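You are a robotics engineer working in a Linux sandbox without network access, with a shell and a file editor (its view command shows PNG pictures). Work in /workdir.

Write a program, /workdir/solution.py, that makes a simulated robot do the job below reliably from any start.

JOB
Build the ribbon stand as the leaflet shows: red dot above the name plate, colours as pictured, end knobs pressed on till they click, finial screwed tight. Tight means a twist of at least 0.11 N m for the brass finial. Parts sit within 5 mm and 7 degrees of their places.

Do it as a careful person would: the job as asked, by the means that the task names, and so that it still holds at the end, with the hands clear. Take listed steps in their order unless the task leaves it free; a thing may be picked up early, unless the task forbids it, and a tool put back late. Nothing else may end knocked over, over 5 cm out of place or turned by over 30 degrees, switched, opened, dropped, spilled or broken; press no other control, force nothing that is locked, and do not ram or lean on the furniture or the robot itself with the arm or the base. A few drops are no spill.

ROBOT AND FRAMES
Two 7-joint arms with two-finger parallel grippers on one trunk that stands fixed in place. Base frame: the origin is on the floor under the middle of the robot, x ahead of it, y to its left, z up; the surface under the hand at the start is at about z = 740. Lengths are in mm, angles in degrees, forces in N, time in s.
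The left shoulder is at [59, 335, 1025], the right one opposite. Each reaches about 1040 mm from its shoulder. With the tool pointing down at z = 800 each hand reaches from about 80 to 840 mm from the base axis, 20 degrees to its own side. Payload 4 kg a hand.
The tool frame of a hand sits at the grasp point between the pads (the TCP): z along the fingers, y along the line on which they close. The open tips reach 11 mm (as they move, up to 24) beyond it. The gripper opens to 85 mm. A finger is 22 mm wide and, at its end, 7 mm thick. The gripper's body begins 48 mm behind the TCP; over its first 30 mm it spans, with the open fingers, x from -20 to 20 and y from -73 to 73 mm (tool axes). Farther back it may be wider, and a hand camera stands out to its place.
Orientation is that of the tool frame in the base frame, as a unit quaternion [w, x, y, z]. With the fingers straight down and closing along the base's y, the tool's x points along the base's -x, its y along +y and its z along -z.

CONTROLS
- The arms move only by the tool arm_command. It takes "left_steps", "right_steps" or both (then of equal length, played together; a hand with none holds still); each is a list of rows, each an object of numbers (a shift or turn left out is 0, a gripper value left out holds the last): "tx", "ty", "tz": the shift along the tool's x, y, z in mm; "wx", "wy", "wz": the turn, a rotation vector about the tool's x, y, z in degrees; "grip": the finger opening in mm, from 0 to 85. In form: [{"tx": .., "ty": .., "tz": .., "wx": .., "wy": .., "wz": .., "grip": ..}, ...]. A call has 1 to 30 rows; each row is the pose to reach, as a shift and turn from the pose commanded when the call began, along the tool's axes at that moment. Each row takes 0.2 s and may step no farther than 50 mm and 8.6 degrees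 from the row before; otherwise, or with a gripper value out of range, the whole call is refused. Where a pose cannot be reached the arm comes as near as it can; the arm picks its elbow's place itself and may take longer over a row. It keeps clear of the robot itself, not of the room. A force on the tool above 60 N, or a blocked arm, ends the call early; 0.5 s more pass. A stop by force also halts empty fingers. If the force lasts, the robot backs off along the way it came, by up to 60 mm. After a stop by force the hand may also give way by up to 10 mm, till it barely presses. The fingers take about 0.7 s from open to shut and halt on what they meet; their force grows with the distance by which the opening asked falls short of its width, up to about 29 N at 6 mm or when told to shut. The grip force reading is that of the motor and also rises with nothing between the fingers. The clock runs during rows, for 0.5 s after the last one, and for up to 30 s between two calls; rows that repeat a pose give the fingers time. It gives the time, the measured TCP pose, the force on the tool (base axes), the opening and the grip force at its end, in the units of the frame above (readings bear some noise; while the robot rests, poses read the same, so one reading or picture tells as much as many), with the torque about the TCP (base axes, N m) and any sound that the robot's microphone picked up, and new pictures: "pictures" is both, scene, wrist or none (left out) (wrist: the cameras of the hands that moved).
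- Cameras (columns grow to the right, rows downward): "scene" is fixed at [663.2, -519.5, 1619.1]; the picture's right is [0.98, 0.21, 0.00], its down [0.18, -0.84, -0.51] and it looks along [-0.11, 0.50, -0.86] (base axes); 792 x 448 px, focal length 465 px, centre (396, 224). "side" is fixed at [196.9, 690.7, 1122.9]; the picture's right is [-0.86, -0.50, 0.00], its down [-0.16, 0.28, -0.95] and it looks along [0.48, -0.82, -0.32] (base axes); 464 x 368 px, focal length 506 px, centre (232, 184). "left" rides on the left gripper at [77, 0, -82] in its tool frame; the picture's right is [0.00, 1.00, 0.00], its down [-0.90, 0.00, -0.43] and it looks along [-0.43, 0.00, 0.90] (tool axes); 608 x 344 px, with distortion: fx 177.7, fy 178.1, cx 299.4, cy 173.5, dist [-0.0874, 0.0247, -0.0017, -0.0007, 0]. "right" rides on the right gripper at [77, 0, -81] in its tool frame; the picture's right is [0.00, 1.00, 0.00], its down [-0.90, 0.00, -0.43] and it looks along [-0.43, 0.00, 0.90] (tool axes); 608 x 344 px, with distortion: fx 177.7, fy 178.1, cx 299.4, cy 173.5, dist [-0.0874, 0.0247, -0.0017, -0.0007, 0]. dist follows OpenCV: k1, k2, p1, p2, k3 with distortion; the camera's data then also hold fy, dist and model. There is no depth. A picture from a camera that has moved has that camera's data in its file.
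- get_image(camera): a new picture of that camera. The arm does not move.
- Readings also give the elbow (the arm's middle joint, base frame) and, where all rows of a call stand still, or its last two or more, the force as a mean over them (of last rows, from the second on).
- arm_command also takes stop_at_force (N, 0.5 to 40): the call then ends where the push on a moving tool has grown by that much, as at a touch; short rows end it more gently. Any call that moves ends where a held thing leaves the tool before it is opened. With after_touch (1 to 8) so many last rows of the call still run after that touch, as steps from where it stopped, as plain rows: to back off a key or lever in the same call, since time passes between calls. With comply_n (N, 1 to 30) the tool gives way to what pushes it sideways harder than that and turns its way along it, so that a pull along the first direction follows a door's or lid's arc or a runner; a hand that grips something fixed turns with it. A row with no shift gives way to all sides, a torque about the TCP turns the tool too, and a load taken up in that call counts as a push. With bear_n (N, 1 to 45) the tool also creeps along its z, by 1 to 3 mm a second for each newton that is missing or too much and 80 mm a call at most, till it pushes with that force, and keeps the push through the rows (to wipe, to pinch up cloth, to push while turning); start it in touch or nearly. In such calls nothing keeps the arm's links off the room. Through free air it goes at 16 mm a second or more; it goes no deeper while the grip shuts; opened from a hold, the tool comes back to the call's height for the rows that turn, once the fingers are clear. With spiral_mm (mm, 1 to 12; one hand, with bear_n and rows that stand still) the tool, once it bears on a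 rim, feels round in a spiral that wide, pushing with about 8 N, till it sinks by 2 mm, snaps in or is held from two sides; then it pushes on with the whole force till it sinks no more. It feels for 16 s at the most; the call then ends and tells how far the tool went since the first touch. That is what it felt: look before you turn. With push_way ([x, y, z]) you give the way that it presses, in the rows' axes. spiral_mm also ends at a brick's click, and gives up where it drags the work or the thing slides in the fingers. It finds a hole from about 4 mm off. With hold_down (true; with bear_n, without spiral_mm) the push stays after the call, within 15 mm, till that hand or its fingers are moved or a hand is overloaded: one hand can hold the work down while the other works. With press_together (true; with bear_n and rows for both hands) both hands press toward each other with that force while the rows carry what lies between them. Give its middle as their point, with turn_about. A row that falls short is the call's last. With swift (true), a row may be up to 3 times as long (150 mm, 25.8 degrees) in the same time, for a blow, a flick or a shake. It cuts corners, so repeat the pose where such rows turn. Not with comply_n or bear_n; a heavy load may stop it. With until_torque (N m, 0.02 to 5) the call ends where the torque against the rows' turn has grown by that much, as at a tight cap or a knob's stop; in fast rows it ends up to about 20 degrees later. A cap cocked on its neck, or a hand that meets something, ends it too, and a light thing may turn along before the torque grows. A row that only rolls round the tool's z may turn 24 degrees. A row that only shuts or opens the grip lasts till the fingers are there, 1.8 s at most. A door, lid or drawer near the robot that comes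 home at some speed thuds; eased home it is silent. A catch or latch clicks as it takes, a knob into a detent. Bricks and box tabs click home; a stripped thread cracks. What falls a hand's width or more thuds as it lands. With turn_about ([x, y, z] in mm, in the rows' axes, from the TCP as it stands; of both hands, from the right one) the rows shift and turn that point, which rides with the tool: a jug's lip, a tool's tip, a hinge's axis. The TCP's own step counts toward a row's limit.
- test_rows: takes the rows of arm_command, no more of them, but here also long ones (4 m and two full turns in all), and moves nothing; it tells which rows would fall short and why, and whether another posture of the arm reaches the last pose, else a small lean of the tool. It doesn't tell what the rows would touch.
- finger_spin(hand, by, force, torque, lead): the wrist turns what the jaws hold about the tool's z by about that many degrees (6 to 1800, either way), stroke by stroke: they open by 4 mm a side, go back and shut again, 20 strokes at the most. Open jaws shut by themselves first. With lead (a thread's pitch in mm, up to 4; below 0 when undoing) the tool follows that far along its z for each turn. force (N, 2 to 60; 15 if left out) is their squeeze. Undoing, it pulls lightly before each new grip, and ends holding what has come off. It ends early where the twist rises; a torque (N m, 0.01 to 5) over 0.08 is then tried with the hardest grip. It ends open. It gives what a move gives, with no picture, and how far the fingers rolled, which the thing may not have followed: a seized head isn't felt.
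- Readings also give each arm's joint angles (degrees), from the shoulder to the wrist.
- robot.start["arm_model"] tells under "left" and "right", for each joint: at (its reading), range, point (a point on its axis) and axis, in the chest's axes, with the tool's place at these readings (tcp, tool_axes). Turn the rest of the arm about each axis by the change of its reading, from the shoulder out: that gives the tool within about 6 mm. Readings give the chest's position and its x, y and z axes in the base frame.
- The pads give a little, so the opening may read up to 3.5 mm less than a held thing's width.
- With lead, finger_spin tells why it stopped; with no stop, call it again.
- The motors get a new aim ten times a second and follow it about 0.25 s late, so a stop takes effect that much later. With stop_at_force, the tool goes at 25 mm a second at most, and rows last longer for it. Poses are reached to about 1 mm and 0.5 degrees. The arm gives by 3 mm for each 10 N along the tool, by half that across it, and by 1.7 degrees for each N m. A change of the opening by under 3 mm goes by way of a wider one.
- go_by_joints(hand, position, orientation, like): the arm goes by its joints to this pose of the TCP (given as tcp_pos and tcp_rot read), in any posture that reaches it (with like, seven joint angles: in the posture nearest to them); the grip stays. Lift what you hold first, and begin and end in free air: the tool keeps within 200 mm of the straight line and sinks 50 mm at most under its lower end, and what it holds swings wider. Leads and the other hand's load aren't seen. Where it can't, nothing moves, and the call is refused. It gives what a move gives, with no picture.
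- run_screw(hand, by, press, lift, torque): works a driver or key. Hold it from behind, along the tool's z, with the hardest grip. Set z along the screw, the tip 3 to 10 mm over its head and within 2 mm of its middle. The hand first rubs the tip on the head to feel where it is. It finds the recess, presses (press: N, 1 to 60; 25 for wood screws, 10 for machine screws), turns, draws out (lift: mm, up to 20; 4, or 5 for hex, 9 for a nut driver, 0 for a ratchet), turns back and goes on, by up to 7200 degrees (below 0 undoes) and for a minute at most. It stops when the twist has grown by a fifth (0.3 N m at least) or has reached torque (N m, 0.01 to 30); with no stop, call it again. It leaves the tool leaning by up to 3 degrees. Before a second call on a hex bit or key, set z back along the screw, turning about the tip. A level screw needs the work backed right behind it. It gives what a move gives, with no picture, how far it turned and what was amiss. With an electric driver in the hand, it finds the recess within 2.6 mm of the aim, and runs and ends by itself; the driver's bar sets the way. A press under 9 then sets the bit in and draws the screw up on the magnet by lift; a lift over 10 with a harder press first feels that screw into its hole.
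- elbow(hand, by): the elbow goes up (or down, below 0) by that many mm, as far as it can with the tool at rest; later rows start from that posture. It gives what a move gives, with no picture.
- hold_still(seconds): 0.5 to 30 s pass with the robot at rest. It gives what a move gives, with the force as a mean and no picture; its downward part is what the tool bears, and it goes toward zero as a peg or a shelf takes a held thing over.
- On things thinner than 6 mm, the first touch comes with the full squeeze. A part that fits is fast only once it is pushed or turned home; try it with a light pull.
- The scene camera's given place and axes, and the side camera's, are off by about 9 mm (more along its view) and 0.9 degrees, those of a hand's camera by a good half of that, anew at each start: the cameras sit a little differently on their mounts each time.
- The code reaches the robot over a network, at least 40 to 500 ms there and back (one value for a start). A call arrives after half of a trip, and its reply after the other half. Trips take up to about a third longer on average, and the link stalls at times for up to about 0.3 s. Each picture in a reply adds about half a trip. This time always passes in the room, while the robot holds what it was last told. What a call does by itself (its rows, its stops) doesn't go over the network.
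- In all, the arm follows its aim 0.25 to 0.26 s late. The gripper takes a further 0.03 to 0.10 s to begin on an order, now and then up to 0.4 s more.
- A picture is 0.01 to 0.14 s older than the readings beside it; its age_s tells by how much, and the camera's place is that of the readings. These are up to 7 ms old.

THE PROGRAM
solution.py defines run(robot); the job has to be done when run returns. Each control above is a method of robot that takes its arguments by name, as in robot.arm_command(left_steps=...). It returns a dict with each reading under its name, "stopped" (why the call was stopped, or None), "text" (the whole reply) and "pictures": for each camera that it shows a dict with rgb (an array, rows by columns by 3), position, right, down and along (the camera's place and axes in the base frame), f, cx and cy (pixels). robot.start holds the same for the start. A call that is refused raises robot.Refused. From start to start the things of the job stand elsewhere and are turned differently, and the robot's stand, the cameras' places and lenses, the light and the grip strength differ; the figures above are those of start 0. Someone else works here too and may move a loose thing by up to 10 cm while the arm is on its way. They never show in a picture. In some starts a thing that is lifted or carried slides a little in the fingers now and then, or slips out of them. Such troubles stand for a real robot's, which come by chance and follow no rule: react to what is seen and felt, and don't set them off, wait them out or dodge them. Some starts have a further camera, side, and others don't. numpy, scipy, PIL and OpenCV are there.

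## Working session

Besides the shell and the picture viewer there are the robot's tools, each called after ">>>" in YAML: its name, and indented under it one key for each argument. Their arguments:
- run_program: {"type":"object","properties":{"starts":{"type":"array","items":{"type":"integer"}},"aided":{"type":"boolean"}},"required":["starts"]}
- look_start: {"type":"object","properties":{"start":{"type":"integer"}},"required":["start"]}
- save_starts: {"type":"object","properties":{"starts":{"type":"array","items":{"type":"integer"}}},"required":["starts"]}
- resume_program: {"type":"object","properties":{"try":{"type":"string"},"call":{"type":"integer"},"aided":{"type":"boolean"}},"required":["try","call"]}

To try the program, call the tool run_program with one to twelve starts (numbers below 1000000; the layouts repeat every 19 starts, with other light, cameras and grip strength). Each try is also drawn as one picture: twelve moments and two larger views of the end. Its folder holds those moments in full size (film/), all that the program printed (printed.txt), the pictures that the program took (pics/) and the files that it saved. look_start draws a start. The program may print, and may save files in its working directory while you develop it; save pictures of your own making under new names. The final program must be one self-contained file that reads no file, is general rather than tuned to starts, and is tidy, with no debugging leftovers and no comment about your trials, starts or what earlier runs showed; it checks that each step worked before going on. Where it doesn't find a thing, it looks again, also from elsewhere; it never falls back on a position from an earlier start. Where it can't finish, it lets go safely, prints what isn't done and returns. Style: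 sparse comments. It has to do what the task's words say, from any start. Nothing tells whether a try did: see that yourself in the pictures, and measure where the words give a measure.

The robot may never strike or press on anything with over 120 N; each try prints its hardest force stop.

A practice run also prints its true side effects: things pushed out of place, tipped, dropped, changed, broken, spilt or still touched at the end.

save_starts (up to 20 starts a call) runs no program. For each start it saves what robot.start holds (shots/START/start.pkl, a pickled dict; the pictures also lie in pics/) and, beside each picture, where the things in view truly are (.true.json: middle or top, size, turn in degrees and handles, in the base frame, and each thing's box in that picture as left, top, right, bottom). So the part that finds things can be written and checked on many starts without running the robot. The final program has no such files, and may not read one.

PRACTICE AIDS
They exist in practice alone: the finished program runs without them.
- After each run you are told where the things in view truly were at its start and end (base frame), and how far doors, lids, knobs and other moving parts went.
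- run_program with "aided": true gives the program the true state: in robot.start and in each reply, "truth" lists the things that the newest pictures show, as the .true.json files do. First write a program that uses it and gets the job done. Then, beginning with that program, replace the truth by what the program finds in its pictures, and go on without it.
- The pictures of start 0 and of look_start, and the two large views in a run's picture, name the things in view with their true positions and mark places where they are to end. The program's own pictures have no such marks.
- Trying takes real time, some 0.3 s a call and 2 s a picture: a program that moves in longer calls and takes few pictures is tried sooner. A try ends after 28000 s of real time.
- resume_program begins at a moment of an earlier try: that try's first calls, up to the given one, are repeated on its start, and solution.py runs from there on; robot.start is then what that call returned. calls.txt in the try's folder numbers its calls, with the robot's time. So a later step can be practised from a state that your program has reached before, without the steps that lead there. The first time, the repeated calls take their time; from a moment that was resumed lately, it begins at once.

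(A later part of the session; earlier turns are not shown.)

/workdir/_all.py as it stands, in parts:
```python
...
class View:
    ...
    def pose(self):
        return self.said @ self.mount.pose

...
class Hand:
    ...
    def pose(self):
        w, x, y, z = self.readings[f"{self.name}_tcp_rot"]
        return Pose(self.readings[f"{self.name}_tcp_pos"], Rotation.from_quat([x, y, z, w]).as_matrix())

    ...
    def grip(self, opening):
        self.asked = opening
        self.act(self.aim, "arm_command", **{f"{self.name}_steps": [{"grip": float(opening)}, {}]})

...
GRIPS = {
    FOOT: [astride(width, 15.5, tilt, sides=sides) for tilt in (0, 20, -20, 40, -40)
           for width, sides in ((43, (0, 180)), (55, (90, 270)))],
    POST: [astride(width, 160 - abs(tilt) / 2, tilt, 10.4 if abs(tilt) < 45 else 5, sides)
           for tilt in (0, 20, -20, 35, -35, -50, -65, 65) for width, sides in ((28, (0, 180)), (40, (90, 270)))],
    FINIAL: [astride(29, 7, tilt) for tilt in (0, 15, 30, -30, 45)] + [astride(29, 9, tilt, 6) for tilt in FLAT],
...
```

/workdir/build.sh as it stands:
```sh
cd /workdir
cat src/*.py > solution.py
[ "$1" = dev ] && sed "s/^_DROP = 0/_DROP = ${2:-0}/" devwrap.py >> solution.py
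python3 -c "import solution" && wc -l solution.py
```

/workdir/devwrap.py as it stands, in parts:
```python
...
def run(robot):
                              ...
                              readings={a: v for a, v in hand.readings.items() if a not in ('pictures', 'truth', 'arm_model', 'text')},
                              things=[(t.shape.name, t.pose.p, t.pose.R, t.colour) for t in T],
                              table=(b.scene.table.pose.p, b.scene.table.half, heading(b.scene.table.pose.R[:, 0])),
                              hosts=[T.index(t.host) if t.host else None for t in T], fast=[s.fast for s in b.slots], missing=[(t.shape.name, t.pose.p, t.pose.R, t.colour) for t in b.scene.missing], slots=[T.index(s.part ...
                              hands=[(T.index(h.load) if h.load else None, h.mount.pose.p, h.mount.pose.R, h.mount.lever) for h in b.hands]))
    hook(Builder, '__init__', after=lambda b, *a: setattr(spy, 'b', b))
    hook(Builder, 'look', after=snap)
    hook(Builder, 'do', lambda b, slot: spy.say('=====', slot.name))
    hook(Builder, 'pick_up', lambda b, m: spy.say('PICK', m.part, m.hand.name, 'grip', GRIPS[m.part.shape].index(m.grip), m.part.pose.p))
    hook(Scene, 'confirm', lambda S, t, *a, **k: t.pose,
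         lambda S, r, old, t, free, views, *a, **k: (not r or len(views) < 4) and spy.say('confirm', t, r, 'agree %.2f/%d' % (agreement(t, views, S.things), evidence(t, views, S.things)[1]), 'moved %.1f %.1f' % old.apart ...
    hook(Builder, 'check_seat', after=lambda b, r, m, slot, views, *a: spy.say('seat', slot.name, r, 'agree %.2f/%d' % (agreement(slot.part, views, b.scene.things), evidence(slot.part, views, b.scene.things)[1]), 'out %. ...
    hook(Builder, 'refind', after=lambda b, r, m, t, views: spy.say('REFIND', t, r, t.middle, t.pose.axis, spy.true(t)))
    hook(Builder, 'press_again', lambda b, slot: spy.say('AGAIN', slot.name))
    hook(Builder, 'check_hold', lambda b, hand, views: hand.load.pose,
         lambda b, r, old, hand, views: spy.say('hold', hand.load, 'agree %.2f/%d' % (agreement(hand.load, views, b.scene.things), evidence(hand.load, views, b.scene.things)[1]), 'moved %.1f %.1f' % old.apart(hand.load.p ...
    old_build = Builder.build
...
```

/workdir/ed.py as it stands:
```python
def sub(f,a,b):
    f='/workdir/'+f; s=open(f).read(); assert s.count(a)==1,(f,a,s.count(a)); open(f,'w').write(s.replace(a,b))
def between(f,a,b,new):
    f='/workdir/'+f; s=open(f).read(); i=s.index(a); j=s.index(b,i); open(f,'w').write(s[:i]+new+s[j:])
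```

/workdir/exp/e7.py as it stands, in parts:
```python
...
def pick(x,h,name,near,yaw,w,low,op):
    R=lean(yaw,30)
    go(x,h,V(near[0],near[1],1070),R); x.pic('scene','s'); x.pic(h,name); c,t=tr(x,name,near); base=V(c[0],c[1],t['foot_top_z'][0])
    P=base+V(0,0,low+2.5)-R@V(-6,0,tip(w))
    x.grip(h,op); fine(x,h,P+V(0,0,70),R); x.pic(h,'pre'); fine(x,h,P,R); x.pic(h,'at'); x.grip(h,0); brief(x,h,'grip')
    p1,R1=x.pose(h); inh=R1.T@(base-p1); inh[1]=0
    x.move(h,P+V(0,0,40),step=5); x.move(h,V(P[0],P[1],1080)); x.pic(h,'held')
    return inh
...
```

```bash
cd /workdir && python3 - <<'E'
from ed import *
sub('devwrap.py',"'grip', GRIPS[m.part.shape].index(m.grip), m.part.pose.p","'grip', GRIPS[m.part.shape].index(m.grip) if m.grip in GRIPS[m.part.shape] else 'PINCH w%d out %s tool %s' % (m.grip.width, m.out, m.pick.axis), m.part.pose.p")
E
sh build.sh dev 0.22
```

```text
1968 solution.py
```

>>> run_program:
  starts: [4,7,10,11,12,13,15,16,17,18,2,8]
  aided: true

```text
start 4: the program ran to its end; ended at 1650 s after 598 calls; force stops 0; side effects: none; picture: runs/017_start4/film.png
truly, at the start (base frame, mm): iron foot middle [580.0, 35.0, 761.0], turned -133.0 degrees; wooden post middle [437.0, 343.0, 848.0], turned -14.0 degrees; spool arm middle [475.0, 245.0, 789.0], turned -95.0 degrees; small red ribbon spool middle [489.0, -400.0, 755.0], turned -107.0 degrees; spool arm middle [469.0, 175.0, 789.0], turned -95.0 degrees; small gold ribbon spool middle [766.0, -283.0, 755.0], turned 85.0 degrees; spool arm middle [545.0, 239.0, 789.0], turned -95.0 degrees; small blue ribbon spool middle [539.0, -257.0, 755.0], turned -155.0 degrees; spool arm middle [539.0, 170.0, 789.0], turned -95.0 degrees; small pink ribbon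 spool middle [458.0, -148.0, 755.0], turned 29.0 degrees; brass finial middle [581.0, -122.0, 758.0], turned 126.0 degrees; end knob middle [626.0, 251.0, 750.0], turned -84.0 degrees; end knob middle [376.0, 79.0, 750.0], turned -94.0 degrees; end knob middle [415.0, 2.0, 750.0], turned 154.0 degrees; end knob middle [681.0, -228.0, 750.0], turned 35.0 degrees; arm holder middle [507.0, 207.0, 755.0], turned -95.0 degrees
truly, at the end (base frame, mm): iron foot middle [581.0, 34.0, 761.0], turned -90.0 degrees; wooden post middle [581.0, 34.0, 860.0], turned -90.0 degrees; spool arm middle [581.0, 65.0, 897.0], turned -9.0 degrees; small red ribbon spool middle [581.0, 73.0, 818.0], turned -1.0 degrees; spool arm middle [581.0, 3.0, 933.0], turned -180.0 degrees; small gold ribbon spool middle [581.0, -8.0, 854.0], turned -177.0 degrees; spool arm middle [581.0, 66.0, 819.0], turned -10.0 degrees; small blue ribbon spool middle [580.0, 73.0, 896.0], turned 2.0 degrees; spool arm middle [581.0, 3.0, 855.0], turned -179.0 degrees; small pink ribbon spool middle [580.0, -6.0, 932.0], turned -179.0 degrees; brass finial middle [581.0, 34.0, 975.0], turned -174.0 degrees; end knob middle [581.0, 107.0, 818.0], turned 172.0 degrees; end knob middle [580.0, 107.0, 896.0], turned 1.0 degrees; end knob middle [581.0, -38.0, 932.0], turned 2.0 degrees; end knob middle [581.0, -39.0, 854.0], turned 178.0 degrees
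At the gold spool: the gold spool slipped out of the fingers.
At the pink spool: the pink spool slipped out of the fingers.
At the knob for the red spool: the knob was not between the fingers.
At the knob for the red spool: it does not go on.
At the knob for the red spool: the knob slipped out of the fingers.
The ribbon stand is built.
calls 598 clock 1650 cpu 89

start 7: the program ran to its end; ended at 1510 s after 510 calls; force stops 0; side effects: none; picture: runs/017_start7/film.png
truly, at the start (base frame, mm): iron foot middle [581.0, 153.0, 761.0], turned -84.0 degrees; wooden post middle [404.0, 46.0, 848.0], turned 121.0 degrees; spool arm middle [392.0, 313.0, 789.0], turned -81.0 degrees; small red ribbon spool middle [516.0, -383.0, 755.0], turned -61.0 degrees; spool arm middle [404.0, 244.0, 789.0], turned -81.0 degrees; small gold ribbon spool middle [619.0, -367.0, 755.0], turned 45.0 degrees; spool arm middle [461.0, 325.0, 789.0], turned -81.0 degrees; small blue ribbon spool middle [469.0, -252.0, 755.0], turned -14.0 degrees; spool arm middle [473.0, 256.0, 789.0], turned -81.0 degrees; small pink ribbon spool middle [516.0, -31.0, 755.0], turned -79.0 degrees; brass finial middle [602.0, -239.0, 758.0], turned 148.0 degrees; end knob middle [497.0, 399.0, 750.0], turned 67.0 degrees; end knob middle [337.0, 100.0, 750.0], turned -116.0 degrees; end knob middle [295.0, 45.0, 750.0], turned -23.0 degrees; end knob middle [287.0, -93.0, 750.0], turned -128.0 degrees; arm holder middle [432.0, 284.0, 755.0], turned -81.0 degrees
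truly, at the end (base frame, mm): iron foot middle [582.0, 113.0, 761.0], turned -90.0 degrees; wooden post middle [582.0, 112.0, 860.0], turned -90.0 degrees; spool arm middle [582.0, 144.0, 897.0], turned -9.0 degrees; small red ribbon spool middle [582.0, 152.0, 818.0], turned -175.0 degrees; spool arm middle [581.0, 81.0, 933.0], turned 180.0 degrees; small gold ribbon spool middle [581.0, 72.0, 854.0], turned 173.0 degrees; spool arm middle [582.0, 144.0, 819.0], turned -10.0 degrees; small blue ribbon spool middle [582.0, 152.0, 896.0], turned -180.0 degrees; spool arm middle [581.0, 81.0, 855.0], turned -171.0 degrees; small pink ribbon spool middle [582.0, 73.0, 932.0], turned -169.0 degrees; brass finial middle [582.0, 112.0, 975.0], turned 149.0 degrees; end knob middle [583.0, 185.0, 818.0], turned 177.0 degrees; end knob middle [581.0, 40.0, 932.0], turned -3.0 degrees; end knob middle [581.0, 185.0, 896.0], turned 179.0 degrees; end knob middle [581.0, 40.0, 854.0], turned -1.0 degrees; arm holder middle [433.0, 284.0, 755.0], turned -81.0 degrees
At the post: the post slipped out of the fingers.
At the blue spool: the blue spool slipped out of the fingers.
At the pink spool: the pink spool slipped out of the fingers.
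At the knob for the blue spool: the knob slipped out of the fingers.
The ribbon stand is built.
calls 510 clock 1510 cpu 69

start 10: the program ran to its end; ended at 1339 s after 487 calls; force stops 0; side effects: none; picture: runs/017_start10/film.png
truly, at the start (base frame, mm): iron foot middle [546.0, 26.0, 761.0], turned 129.0 degrees; wooden post middle [399.0, 291.0, 848.0], turned -157.0 degrees; spool arm middle [501.0, 319.0, 789.0], turned -71.0 degrees; small red ribbon spool middle [464.0, -229.0, 755.0], turned 98.0 degrees; spool arm middle [524.0, 252.0, 789.0], turned -71.0 degrees; small gold ribbon spool middle [632.0, -145.0, 755.0], turned -7.0 degrees; spool arm middle [568.0, 341.0, 789.0], turned -71.0 degrees; small blue ribbon spool middle [480.0, -136.0, 755.0], turned 120.0 degrees; spool arm middle [590.0, 275.0, 789.0], turned -71.0 degrees; small pink ribbon spool middle [368.0, -333.0, 755.0], turned -31.0 degrees; brass finial middle [639.0, -236.0, 758.0], turned -10.0 degrees; end knob middle [566.0, 176.0, 750.0], turned 74.0 degrees; end knob middle [351.0, -30.0, 750.0], turned -34.0 degrees; end knob middle [391.0, 61.0, 750.0], turned -80.0 degrees; end knob middle [621.0, -335.0, 750.0], turned 72.0 degrees; arm holder middle [546.0, 297.0, 755.0], turned -71.0 degrees
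truly, at the end (base frame, mm): iron foot middle [546.0, 25.0, 761.0], turned 90.0 degrees; wooden post middle [546.0, 25.0, 860.0], turned 90.0 degrees; spool arm middle [546.0, 56.0, 933.0], turned 9.0 degrees; small red ribbon spool middle [546.0, -16.0, 818.0], turned 89.0 degrees; spool arm middle [546.0, -6.0, 897.0], turned -170.0 degrees; small gold ribbon spool middle [546.0, 65.0, 854.0], turned 179.0 degrees; spool arm middle [546.0, 57.0, 855.0], turned -10.0 degrees; small blue ribbon spool middle [546.0, -15.0, 896.0], turned 7.0 degrees; spool arm middle [546.0, -6.0, 819.0], turned -180.0 degrees; small pink ribbon spool middle [546.0, 65.0, 932.0], turned -179.0 degrees; brass finial middle [546.0, 25.0, 975.0], turned 2.0 degrees; end knob middle [547.0, 98.0, 854.0], turned 177.0 degrees; end knob middle [547.0, -47.0, 896.0], turned -175.0 degrees; end knob middle [546.0, 98.0, 932.0], turned -178.0 degrees; end knob middle [546.0, -48.0, 818.0], turned 10.0 degrees; arm holder middle [545.0, 296.0, 755.0], turned -71.0 degrees
At the finial: the finial was not between the fingers.
At the arm for the pink spool: the arm slipped out of the fingers.
At the red spool: the red spool slipped out of the fingers.
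At the pink spool: the pink spool slipped out of the fingers.
The ribbon stand is built.
calls 487 clock 1339 cpu 58

start 11: the program ran to its end; ended at 1194 s after 442 calls; force stops 0; side effects: none; picture: runs/017_start11/film.png
truly, at the start (base frame, mm): iron foot middle [530.0, 13.0, 761.0], turned 96.0 degrees; wooden post middle [542.0, 184.0, 848.0], turned -51.0 degrees; spool arm middle [332.0, 109.0, 789.0], turned -88.0 degrees; small red ribbon spool middle [639.0, -401.0, 755.0], turned 171.0 degrees; spool arm middle [334.0, 39.0, 789.0], turned -88.0 degrees; small gold ribbon spool middle [400.0, -150.0, 755.0], turned -12.0 degrees; spool arm middle [402.0, 111.0, 789.0], turned -88.0 degrees; small blue ribbon spool middle [527.0, -231.0, 755.0], turned -4.0 degrees; spool arm middle [404.0, 41.0, 789.0], turned -88.0 degrees; small pink ribbon spool middle [524.0, -383.0, 755.0], turned -120.0 degrees; brass finial middle [314.0, -366.0, 758.0], turned 15.0 degrees; end knob middle [245.0, 102.0, 750.0], turned -6.0 degrees; end knob middle [425.0, -65.0, 750.0], turned 81.0 degrees; end knob middle [278.0, -159.0, 750.0], turned -126.0 degrees; end knob middle [368.0, -226.0, 750.0], turned 162.0 degrees; arm holder middle [368.0, 75.0, 755.0], turned -88.0 degrees
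truly, at the end (base frame, mm): iron foot middle [530.0, 13.0, 761.0], turned 96.0 degrees; wooden post middle [530.0, 13.0, 860.0], turned 96.0 degrees; spool arm middle [527.0, 44.0, 933.0], turned -174.0 degrees; small red ribbon spool middle [534.0, -27.0, 818.0], turned 6.0 degrees; spool arm middle [533.0, -18.0, 897.0], turned 6.0 degrees; small gold ribbon spool middle [526.0, 53.0, 854.0], turned -175.0 degrees; spool arm middle [527.0, 44.0, 855.0], turned -164.0 degrees; small blue ribbon spool middle [534.0, -27.0, 896.0], turned -173.0 degrees; spool arm middle [533.0, -18.0, 819.0], turned -4.0 degrees; small pink ribbon spool middle [526.0, 53.0, 932.0], turned 4.0 degrees; brass finial middle [530.0, 13.0, 975.0], turned 6.0 degrees; end knob middle [522.0, 85.0, 854.0], turned -178.0 degrees; end knob middle [523.0, 85.0, 932.0], turned 8.0 degrees; end knob middle [537.0, -59.0, 896.0], turned 6.0 degrees; end knob middle [537.0, -60.0, 818.0], turned 9.0 degrees
At the post: the left hand did not get through (out of reach).
At the post: the post had to be put down where it was.
At the post: the post slipped out of the fingers.
The ribbon stand is built.
calls 442 clock 1194 cpu 57

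start 12: the program ran to its end; ended at 961 s after 368 calls; force stops 0; side effects: none; picture: runs/017_start12/film.png
truly, at the start (base frame, mm): iron foot middle [440.0, 118.0, 761.0], turned -88.0 degrees; wooden post middle [660.0, 353.0, 848.0], turned -33.0 degrees; spool arm middle [343.0, 366.0, 789.0], turned -76.0 degrees; small red ribbon spool middle [693.0, -281.0, 755.0], turned -52.0 degrees; spool arm middle [360.0, 299.0, 789.0], turned -76.0 degrees; small gold ribbon spool middle [510.0, -202.0, 755.0], turned 117.0 degrees; spool arm middle [410.0, 384.0, 789.0], turned -76.0 degrees; small blue ribbon spool middle [611.0, 164.0, 755.0], turned -133.0 degrees; spool arm middle [428.0, 316.0, 789.0], turned -76.0 degrees; small pink ribbon spool middle [419.0, -196.0, 755.0], turned -120.0 degrees; brass finial middle [512.0, -34.0, 758.0], turned -48.0 degrees; end knob middle [325.0, 151.0, 750.0], turned 151.0 degrees; end knob middle [337.0, 97.0, 750.0], turned -97.0 degrees; end knob middle [408.0, -68.0, 750.0], turned -60.0 degrees; end knob middle [531.0, -101.0, 750.0], turned 101.0 degrees; arm holder middle [385.0, 341.0, 755.0], turned -76.0 degrees
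truly, at the end (base frame, mm): iron foot middle [440.0, 118.0, 761.0], turned -88.0 degrees; wooden post middle [440.0, 117.0, 860.0], turned -89.0 degrees; spool arm middle [343.0, 367.0, 789.0], turned -76.0 degrees; small red ribbon spool middle [693.0, -281.0, 755.0], turned -52.0 degrees; spool arm middle [360.0, 299.0, 789.0], turned -76.0 degrees; small gold ribbon spool middle [510.0, -202.0, 755.0], turned 117.0 degrees; spool arm middle [410.0, 384.0, 789.0], turned -76.0 degrees; small blue ribbon spool middle [611.0, 164.0, 755.0], turned -133.0 degrees; spool arm middle [429.0, 316.0, 789.0], turned -87.0 degrees; small pink ribbon spool middle [419.0, -196.0, 755.0], turned -120.0 degrees; brass finial middle [522.0, -82.0, 757.0], turned 71.0 degrees; end knob middle [325.0, 151.0, 750.0], turned 151.0 degrees; end knob middle [337.0, 97.0, 750.0], turned -97.0 degrees; end knob middle [408.0, -68.0, 750.0], turned -60.0 degrees; end knob middle [532.0, -111.0, 750.0], turned 101.0 degrees; arm holder middle [385.0, 341.0, 755.0], turned -76.0 degrees
At the post: the post slipped out of the fingers.
At the finial: the finial slipped out of the fingers.
At the finial: no such part is to be seen.
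At the finial: no such part is to be seen.
At the finial: no such part is to be seen.
At the finial: no such part is to be seen.
At the finial: no such part is to be seen.
At the finial: no such part is to be seen.
At the finial: no such part is to be seen.
Not done: finial, arm for the pink spool, arm for the blue spool, arm for the gold spool, arm for the red spool, red spool, gold spool, blue spool, pink spool, knob for the red spool, knob for the gold spool, knob for the blue spool, knob for the pink spool.
calls 368 clock 961 cpu 91

start 13: the program ran to its end; ended at 532 s after 181 calls; force stops 0; side effects: none; picture: runs/017_start13/film.png
truly, at the start (base frame, mm): iron foot middle [562.0, 151.0, 761.0], turned -13.0 degrees; wooden post middle [740.0, 349.0, 848.0], turned -104.0 degrees; spool arm middle [490.0, 346.0, 789.0], turned -85.0 degrees; small red ribbon spool middle [533.0, -385.0, 755.0], turned 12.0 degrees; spool arm middle [497.0, 277.0, 789.0], turned -85.0 degrees; small gold ribbon spool middle [502.0, -201.0, 755.0], turned 128.0 degrees; spool arm middle [560.0, 353.0, 789.0], turned -85.0 degrees; small blue ribbon spool middle [395.0, -154.0, 755.0], turned -76.0 degrees; spool arm middle [567.0, 283.0, 789.0], turned -85.0 degrees; small pink ribbon spool middle [630.0, -55.0, 755.0], turned 31.0 degrees; brass finial middle [584.0, -246.0, 758.0], turned -110.0 degrees; end knob middle [445.0, 208.0, 750.0], turned -82.0 degrees; end knob middle [413.0, 93.0, 750.0], turned -97.0 degrees; end knob middle [418.0, 23.0, 750.0], turned 49.0 degrees; end knob middle [583.0, -149.0, 750.0], turned 64.0 degrees; arm holder middle [529.0, 315.0, 755.0], turned -85.0 degrees
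truly, at the end (base frame, mm): iron foot middle [563.0, 68.0, 761.0], turned -90.0 degrees; wooden post middle [563.0, 69.0, 860.0], turned -90.0 degrees; spool arm middle [490.0, 346.0, 789.0], turned -85.0 degrees; small red ribbon spool middle [533.0, -385.0, 755.0], turned 12.0 degrees; spool arm middle [497.0, 277.0, 789.0], turned -85.0 degrees; small gold ribbon spool middle [499.0, -202.0, 755.0], turned 129.0 degrees; spool arm middle [560.0, 353.0, 789.0], turned -85.0 degrees; small blue ribbon spool middle [395.0, -154.0, 755.0], turned -76.0 degrees; spool arm middle [567.0, 283.0, 789.0], turned -85.0 degrees; small pink ribbon spool middle [630.0, -55.0, 755.0], turned 31.0 degrees; brass finial middle [527.0, -166.0, 754.0], turned 17.0 degrees; end knob middle [445.0, 208.0, 750.0], turned -82.0 degrees; end knob middle [413.0, 93.0, 750.0], turned -97.0 degrees; end knob middle [418.0, 23.0, 750.0], turned 49.0 degrees; end knob middle [583.0, -149.0, 750.0], turned 64.0 degrees; arm holder middle [529.0, 315.0, 755.0], turned -85.0 degrees
At the finial: the finial slipped out of the fingers.
At the finial: no hand can bring it.
At the finial: no hand can bring it.
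At the finial: no hand can bring it.
At the finial: no hand can bring it.
At the finial: no hand can bring it.
At the finial: no hand can bring it.
At the finial: no hand can bring it.
Not done: finial, arm for the pink spool, arm for the blue spool, arm for the gold spool, arm for the red spool, red spool, gold spool, blue spool, pink spool, knob for the red spool, knob for the gold spool, knob for the blue spool, knob for the pink spool.
calls 181 clock 532 cpu 88

start 15: the program ran to its end; ended at 942 s after 337 calls; force stops 0; side effects: none; picture: runs/017_start15/film.png
truly, at the start (base frame, mm): iron foot middle [493.0, -44.0, 761.0], turned -179.0 degrees; wooden post middle [592.0, 238.0, 848.0], turned -82.0 degrees; spool arm middle [378.0, 282.0, 789.0], turned -105.0 degrees; small red ribbon spool middle [353.0, -29.0, 755.0], turned 170.0 degrees; spool arm middle [360.0, 215.0, 789.0], turned -105.0 degrees; small gold ribbon spool middle [594.0, -373.0, 755.0], turned 126.0 degrees; spool arm middle [445.0, 264.0, 789.0], turned -105.0 degrees; small blue ribbon spool middle [455.0, -286.0, 755.0], turned 41.0 degrees; spool arm middle [427.0, 197.0, 789.0], turned -105.0 degrees; small pink ribbon spool middle [615.0, -242.0, 755.0], turned -73.0 degrees; brass finial middle [806.0, -267.0, 758.0], turned 42.0 degrees; end knob middle [527.0, 169.0, 750.0], turned -152.0 degrees; end knob middle [565.0, 74.0, 750.0], turned 43.0 degrees; end knob middle [621.0, 18.0, 750.0], turned 159.0 degrees; end knob middle [609.0, -99.0, 750.0], turned -154.0 degrees; arm holder middle [403.0, 239.0, 755.0], turned -105.0 degrees
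truly, at the end (base frame, mm): iron foot middle [494.0, -43.0, 761.0], turned -90.0 degrees; wooden post middle [493.0, -43.0, 860.0], turned -90.0 degrees; spool arm middle [378.0, 282.0, 789.0], turned -105.0 degrees; small red ribbon spool middle [353.0, -29.0, 755.0], turned 170.0 degrees; spool arm middle [360.0, 215.0, 789.0], turned -105.0 degrees; small gold ribbon spool middle [594.0, -373.0, 755.0], turned 126.0 degrees; spool arm middle [445.0, 264.0, 789.0], turned -105.0 degrees; small blue ribbon spool middle [455.0, -286.0, 755.0], turned 41.0 degrees; spool arm middle [427.0, 197.0, 789.0], turned -105.0 degrees; small pink ribbon spool middle [596.0, -240.0, 755.0], turned -75.0 degrees; brass finial middle [499.0, -88.0, 769.0], turned 176.0 degrees; end knob middle [527.0, 169.0, 750.0], turned -152.0 degrees; end knob middle [565.0, 74.0, 750.0], turned 43.0 degrees; end knob middle [621.0, 18.0, 750.0], turned 159.0 degrees; end knob middle [609.0, -99.0, 750.0], turned -154.0 degrees; arm holder middle [403.0, 239.0, 755.0], turned -105.0 degrees
At the finial: the finial slipped out of the fingers.
At the finial: the finial slipped out of the fingers.
At the finial: no such part is to be seen.
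At the finial: no such part is to be seen.
At the finial: no such part is to be seen.
At the finial: no such part is to be seen.
At the finial: no such part is to be seen.
At the finial: no such part is to be seen.
Not done: finial, arm for the pink spool, arm for the blue spool, arm for the gold spool, arm for the red spool, red spool, gold spool, blue spool, pink spool, knob for the red spool, knob for the gold spool, knob for the blue spool, knob for the pink spool.
calls 337 clock 942 cpu 77

start 16: the program ran to its end; ended at 1674 s after 596 calls; force stops 0; side effects: ribbon knob on the floor; picture: runs/017_start16/film.png
truly, at the start (base frame, mm): iron foot middle [597.0, -23.0, 761.0], turned 97.0 degrees; wooden post middle [784.0, 253.0, 848.0], turned 77.0 degrees; spool arm middle [523.0, 334.0, 789.0], turned -79.0 degrees; small red ribbon spool middle [466.0, -374.0, 755.0], turned 113.0 degrees; spool arm middle [537.0, 266.0, 789.0], turned -79.0 degrees; small gold ribbon spool middle [623.0, -164.0, 755.0], turned 8.0 degrees; spool arm middle [592.0, 348.0, 789.0], turned -79.0 degrees; small blue ribbon spool middle [607.0, -272.0, 755.0], turned 72.0 degrees; spool arm middle [606.0, 279.0, 789.0], turned -79.0 degrees; small pink ribbon spool middle [483.0, -250.0, 755.0], turned -75.0 degrees; brass finial middle [650.0, -380.0, 758.0], turned -130.0 degrees; end knob middle [463.0, 401.0, 750.0], turned -117.0 degrees; end knob middle [404.0, 28.0, 750.0], turned -83.0 degrees; end knob middle [473.0, -132.0, 750.0], turned 93.0 degrees; end knob middle [707.0, -50.0, 750.0], turned -127.0 degrees; arm holder middle [564.0, 307.0, 755.0], turned -79.0 degrees
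truly, at the end (base frame, mm): iron foot middle [597.0, -23.0, 761.0], turned 97.0 degrees; wooden post middle [597.0, -23.0, 860.0], turned 97.0 degrees; spool arm middle [593.0, 8.0, 855.0], turned 7.0 degrees; small red ribbon spool middle [603.0, -62.0, 818.0], turned 10.0 degrees; spool arm middle [601.0, -54.0, 897.0], turned -164.0 degrees; small gold ribbon spool middle [592.0, 17.0, 854.0], turned 0.0 degrees; spool arm middle [593.0, 8.0, 933.0], turned -2.0 degrees; small blue ribbon spool middle [602.0, -63.0, 896.0], turned 152.0 degrees; spool arm middle [601.0, -54.0, 819.0], turned -171.0 degrees; small pink ribbon spool middle [592.0, 18.0, 932.0], turned -169.0 degrees; brass finial middle [597.0, -23.0, 975.0], turned 163.0 degrees; end knob middle [813.0, -241.0, 14.0], turned -40.0 degrees; end knob middle [588.0, 50.0, 854.0], turned -170.0 degrees; end knob middle [607.0, -95.0, 818.0], turned 178.0 degrees; end knob middle [607.0, -95.0, 896.0], turned 5.0 degrees; arm holder middle [564.0, 308.0, 755.0], turned -79.0 degrees
At the arm for the pink spool: the arm slipped out of the fingers.
At the knob for the gold spool: the knob slipped out of the fingers.
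At the knob for the blue spool: the knob is not where it was.
At the knob for the pink spool: no such part is to be seen.
At the knob for the pink spool: no such part is to be seen.
At the knob for the pink spool: no such part is to be seen.
At the knob for the pink spool: no hand can bring it.
At the knob for the pink spool: no hand can bring it.
At the knob for the pink spool: no hand can bring it.
At the knob for the pink spool: no hand can bring it.
At the knob for the pink spool: no hand can bring it.
Not done: knob for the pink spool.
calls 596 clock 1674 cpu 121

start 17: the program ran to its end; ended at 1394 s after 485 calls; force stops 0; side effects: none; picture: runs/017_start17/film.png
truly, at the start (base frame, mm): iron foot middle [595.0, 44.0, 761.0], turned 110.0 degrees; wooden post middle [478.0, 346.0, 848.0], turned -55.0 degrees; spool arm middle [413.0, 250.0, 789.0], turned -91.0 degrees; small red ribbon spool middle [372.0, -238.0, 755.0], turned -3.0 degrees; spool arm middle [412.0, 180.0, 789.0], turned -91.0 degrees; small gold ribbon spool middle [506.0, -374.0, 755.0], turned -104.0 degrees; spool arm middle [483.0, 249.0, 789.0], turned -91.0 degrees; small blue ribbon spool middle [699.0, -398.0, 755.0], turned 41.0 degrees; spool arm middle [482.0, 179.0, 789.0], turned -91.0 degrees; small pink ribbon spool middle [647.0, -277.0, 755.0], turned -168.0 degrees; brass finial middle [491.0, -137.0, 758.0], turned -138.0 degrees; end knob middle [603.0, 185.0, 750.0], turned -96.0 degrees; end knob middle [412.0, 70.0, 750.0], turned -164.0 degrees; end knob middle [415.0, -172.0, 750.0], turned -64.0 degrees; end knob middle [668.0, -114.0, 750.0], turned 162.0 degrees; arm holder middle [447.0, 214.0, 755.0], turned -91.0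 degrees
truly, at the end (base frame, mm): iron foot middle [596.0, 43.0, 761.0], turned 90.0 degrees; wooden post middle [596.0, 43.0, 860.0], turned 90.0 degrees; spool arm middle [596.0, 74.0, 933.0], turned -170.0 degrees; small red ribbon spool middle [596.0, 3.0, 818.0], turned -179.0 degrees; spool arm middle [596.0, 12.0, 897.0], turned 180.0 degrees; small gold ribbon spool middle [596.0, 83.0, 854.0], turned -6.0 degrees; spool arm middle [596.0, 74.0, 855.0], turned -10.0 degrees; small blue ribbon spool middle [596.0, 3.0, 896.0], turned 177.0 degrees; spool arm middle [596.0, 12.0, 819.0], turned -10.0 degrees; small pink ribbon spool middle [596.0, 83.0, 932.0], turned 1.0 degrees; brass finial middle [596.0, 43.0, 975.0], turned -122.0 degrees; end knob middle [596.0, 116.0, 932.0], turned -180.0 degrees; end knob middle [596.0, 116.0, 854.0], turned -2.0 degrees; end knob middle [595.0, -30.0, 818.0], turned -167.0 degrees; arm holder middle [447.0, 214.0, 755.0], turned -91.0 degrees
At the gold spool: the gold spool slipped out of the fingers.
At the blue spool: the blue spool is not where it was.
At the knob for the pink spool: the knob slipped out of the fingers.
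The ribbon stand is built.
calls 485 clock 1394 cpu 58

start 18: the program ran to its end; ended at 1364 s after 481 calls; force stops 0; side effects: none; picture: runs/017_start18/film.png
truly, at the start (base frame, mm): iron foot middle [516.0, -42.0, 761.0], turned 14.0 degrees; wooden post middle [742.0, 270.0, 848.0], turned 80.0 degrees; spool arm middle [488.0, 204.0, 789.0], turned -55.0 degrees; small red ribbon spool middle [812.0, -364.0, 755.0], turned 51.0 degrees; spool arm middle [528.0, 146.0, 789.0], turned -55.0 degrees; small gold ribbon spool middle [444.0, -433.0, 755.0], turned 175.0 degrees; spool arm middle [545.0, 244.0, 789.0], turned -55.0 degrees; small blue ribbon spool middle [695.0, -212.0, 755.0], turned -159.0 degrees; spool arm middle [585.0, 187.0, 789.0], turned -55.0 degrees; small pink ribbon spool middle [629.0, -380.0, 755.0], turned 27.0 degrees; brass finial middle [484.0, -185.0, 758.0], turned -139.0 degrees; end knob middle [689.0, 81.0, 750.0], turned 148.0 degrees; end knob middle [393.0, 43.0, 750.0], turned -71.0 degrees; end knob middle [389.0, -137.0, 750.0], turned -162.0 degrees; end knob middle [665.0, -133.0, 750.0], turned 94.0 degrees; arm holder middle [536.0, 195.0, 755.0], turned -55.0 degrees
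truly, at the end (base frame, mm): iron foot middle [515.0, -20.0, 761.0], turned 90.0 degrees; wooden post middle [515.0, -20.0, 860.0], turned 90.0 degrees; spool arm middle [515.0, 11.0, 933.0], turned -180.0 degrees; small red ribbon spool middle [515.0, -60.0, 818.0], turned 90.0 degrees; spool arm middle [515.0, -51.0, 897.0], turned 178.0 degrees; small gold ribbon spool middle [515.0, 21.0, 854.0], turned 0.0 degrees; spool arm middle [515.0, 11.0, 855.0], turned -170.0 degrees; small blue ribbon spool middle [515.0, -60.0, 896.0], turned -2.0 degrees; spool arm middle [515.0, -51.0, 819.0], turned -177.0 degrees; small pink ribbon spool middle [515.0, 18.0, 932.0], turned -180.0 degrees; brass finial middle [515.0, -20.0, 975.0], turned -3.0 degrees; end knob middle [515.0, -93.0, 896.0], turned 178.0 degrees; end knob middle [515.0, 53.0, 854.0], turned -176.0 degrees; end knob middle [515.0, -93.0, 818.0], turned 1.0 degrees; end knob middle [515.0, 53.0, 932.0], turned -3.0 degrees
At the post: the post slipped out of the fingers.
At the knob for the blue spool: the knob slipped out of the fingers.
At the knob for the blue spool: the knob slipped out of the fingers.
The ribbon stand is built.
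calls 481 clock 1364 cpu 80

start 2: the program ran to its end; ended at 1672 s after 557 calls; force stops 0; side effects: none; picture: runs/017_start2/film.png
truly, at the start (base frame, mm): iron foot middle [603.0, -36.0, 761.0], turned 91.0 degrees; wooden post middle [575.0, 101.0, 848.0], turned -35.0 degrees; spool arm middle [418.0, 216.0, 789.0], turned -73.0 degrees; small red ribbon spool middle [402.0, -317.0, 755.0], turned -75.0 degrees; spool arm middle [439.0, 149.0, 789.0], turned -73.0 degrees; small gold ribbon spool middle [531.0, -197.0, 755.0], turned 114.0 degrees; spool arm middle [485.0, 237.0, 789.0], turned -73.0 degrees; small blue ribbon spool middle [661.0, -235.0, 755.0], turned -105.0 degrees; spool arm middle [506.0, 170.0, 789.0], turned -73.0 degrees; small pink ribbon spool middle [632.0, -322.0, 755.0], turned 78.0 degrees; brass finial middle [620.0, -161.0, 758.0], turned -152.0 degrees; end knob middle [641.0, 115.0, 750.0], turned -115.0 degrees; end knob middle [439.0, 17.0, 750.0], turned -62.0 degrees; end knob middle [359.0, -52.0, 750.0], turned -121.0 degrees; end knob middle [482.0, -39.0, 750.0], turned 106.0 degrees; arm holder middle [462.0, 193.0, 755.0], turned -73.0 degrees
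truly, at the end (base frame, mm): iron foot middle [603.0, -36.0, 761.0], turned 91.0 degrees; wooden post middle [603.0, -36.0, 860.0], turned 91.0 degrees; spool arm middle [602.0, -5.0, 933.0], turned -164.0 degrees; small red ribbon spool middle [603.0, -75.0, 818.0], turned -14.0 degrees; spool arm middle [603.0, -67.0, 897.0], turned -16.0 degrees; small gold ribbon spool middle [532.0, 56.0, 761.0], turned -149.0 degrees; spool arm middle [602.0, -5.0, 855.0], turned -8.0 degrees; small blue ribbon spool middle [661.0, -235.0, 755.0], turned -105.0 degrees; spool arm middle [603.0, -67.0, 819.0], turned -119.0 degrees; small pink ribbon spool middle [632.0, -322.0, 755.0], turned 78.0 degrees; brass finial middle [603.0, -36.0, 975.0], turned 178.0 degrees; end knob middle [641.0, 115.0, 750.0], turned -115.0 degrees; end knob middle [439.0, 17.0, 750.0], turned -62.0 degrees; end knob middle [359.0, -52.0, 750.0], turned -121.0 degrees; end knob middle [482.0, -39.0, 750.0], turned 106.0 degrees
At the gold spool: the gold spool slipped out of the fingers.
At the gold spool: no such part is to be seen.
At the gold spool: no such part is to be seen.
At the gold spool: no such part is to be seen.
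At the gold spool: no such part is to be seen.
At the gold spool: no such part is to be seen.
At the gold spool: no such part is to be seen.
At the gold spool: no such part is to be seen.
Not done: gold spool, blue spool, pink spool, knob for the red spool, knob for the gold spool, knob for the blue spool, knob for the pink spool.
calls 557 clock 1672 cpu 108

start 8: the program ran to its end; ended at 2093 s after 632 calls; force stops 0; side effects: none; picture: runs/017_start8/film.png
truly, at the start (base frame, mm): iron foot middle [432.0, -142.0, 761.0], turned 80.0 degrees; wooden post middle [357.0, 140.0, 848.0], turned 30.0 degrees; spool arm middle [455.0, 316.0, 789.0], turned -57.0 degrees; small red ribbon spool middle [561.0, -117.0, 755.0], turned 152.0 degrees; spool arm middle [493.0, 257.0, 789.0], turned -57.0 degrees; small gold ribbon spool middle [598.0, -344.0, 755.0], turned -174.0 degrees; spool arm middle [514.0, 354.0, 789.0], turned -57.0 degrees; small blue ribbon spool middle [590.0, -11.0, 755.0], turned 100.0 degrees; spool arm middle [552.0, 296.0, 789.0], turned -57.0 degrees; small pink ribbon spool middle [387.0, -340.0, 755.0], turned 147.0 degrees; brass finial middle [547.0, -258.0, 758.0], turned -102.0 degrees; end knob middle [361.0, 200.0, 750.0], turned 84.0 degrees; end knob middle [542.0, 63.0, 750.0], turned 25.0 degrees; end knob middle [491.0, 128.0, 750.0], turned -69.0 degrees; end knob middle [430.0, 8.0, 750.0], turned 95.0 degrees; arm holder middle [504.0, 306.0, 755.0], turned -57.0 degrees
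truly, at the end (base frame, mm): iron foot middle [432.0, -142.0, 761.0], turned 80.0 degrees; wooden post middle [433.0, -143.0, 860.0], turned 80.0 degrees; spool arm middle [438.0, -112.0, 933.0], turned -174.0 degrees; small red ribbon spool middle [438.0, -229.0, 764.0], turned -86.0 degrees; spool arm middle [428.0, -173.0, 897.0], turned -28.0 degrees; small gold ribbon spool middle [598.0, -344.0, 755.0], turned -174.0 degrees; spool arm middle [438.0, -112.0, 855.0], turned -127.0 degrees; small blue ribbon spool middle [590.0, -11.0, 755.0], turned 100.0 degrees; spool arm middle [427.0, -173.0, 819.0], turned 179.0 degrees; small pink ribbon spool middle [387.0, -340.0, 755.0], turned 147.0 degrees; brass finial middle [433.0, -143.0, 975.0], turned 24.0 degrees; end knob middle [361.0, 200.0, 750.0], turned 84.0 degrees; end knob middle [542.0, 63.0, 750.0], turned 25.0 degrees; end knob middle [491.0, 128.0, 750.0], turned -69.0 degrees; end knob middle [430.0, 8.0, 750.0], turned 95.0 degrees; arm holder middle [504.0, 306.0, 755.0], turned -57.0 degrees
At the red spool: the red spool slipped out of the fingers.
At the red spool: no such part is to be seen.
At the red spool: no such part is to be seen.
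At the red spool: no such part is to be seen.
At the red spool: no such part is to be seen.
At the red spool: no such part is to be seen.
At the red spool: no such part is to be seen.
At the red spool: no such part is to be seen.
Not done: red spool, gold spool, blue spool, pink spool, knob for the red spool, knob for the gold spool, knob for the blue spool, knob for the pink spool.
calls 632 clock 2093 cpu 143
```

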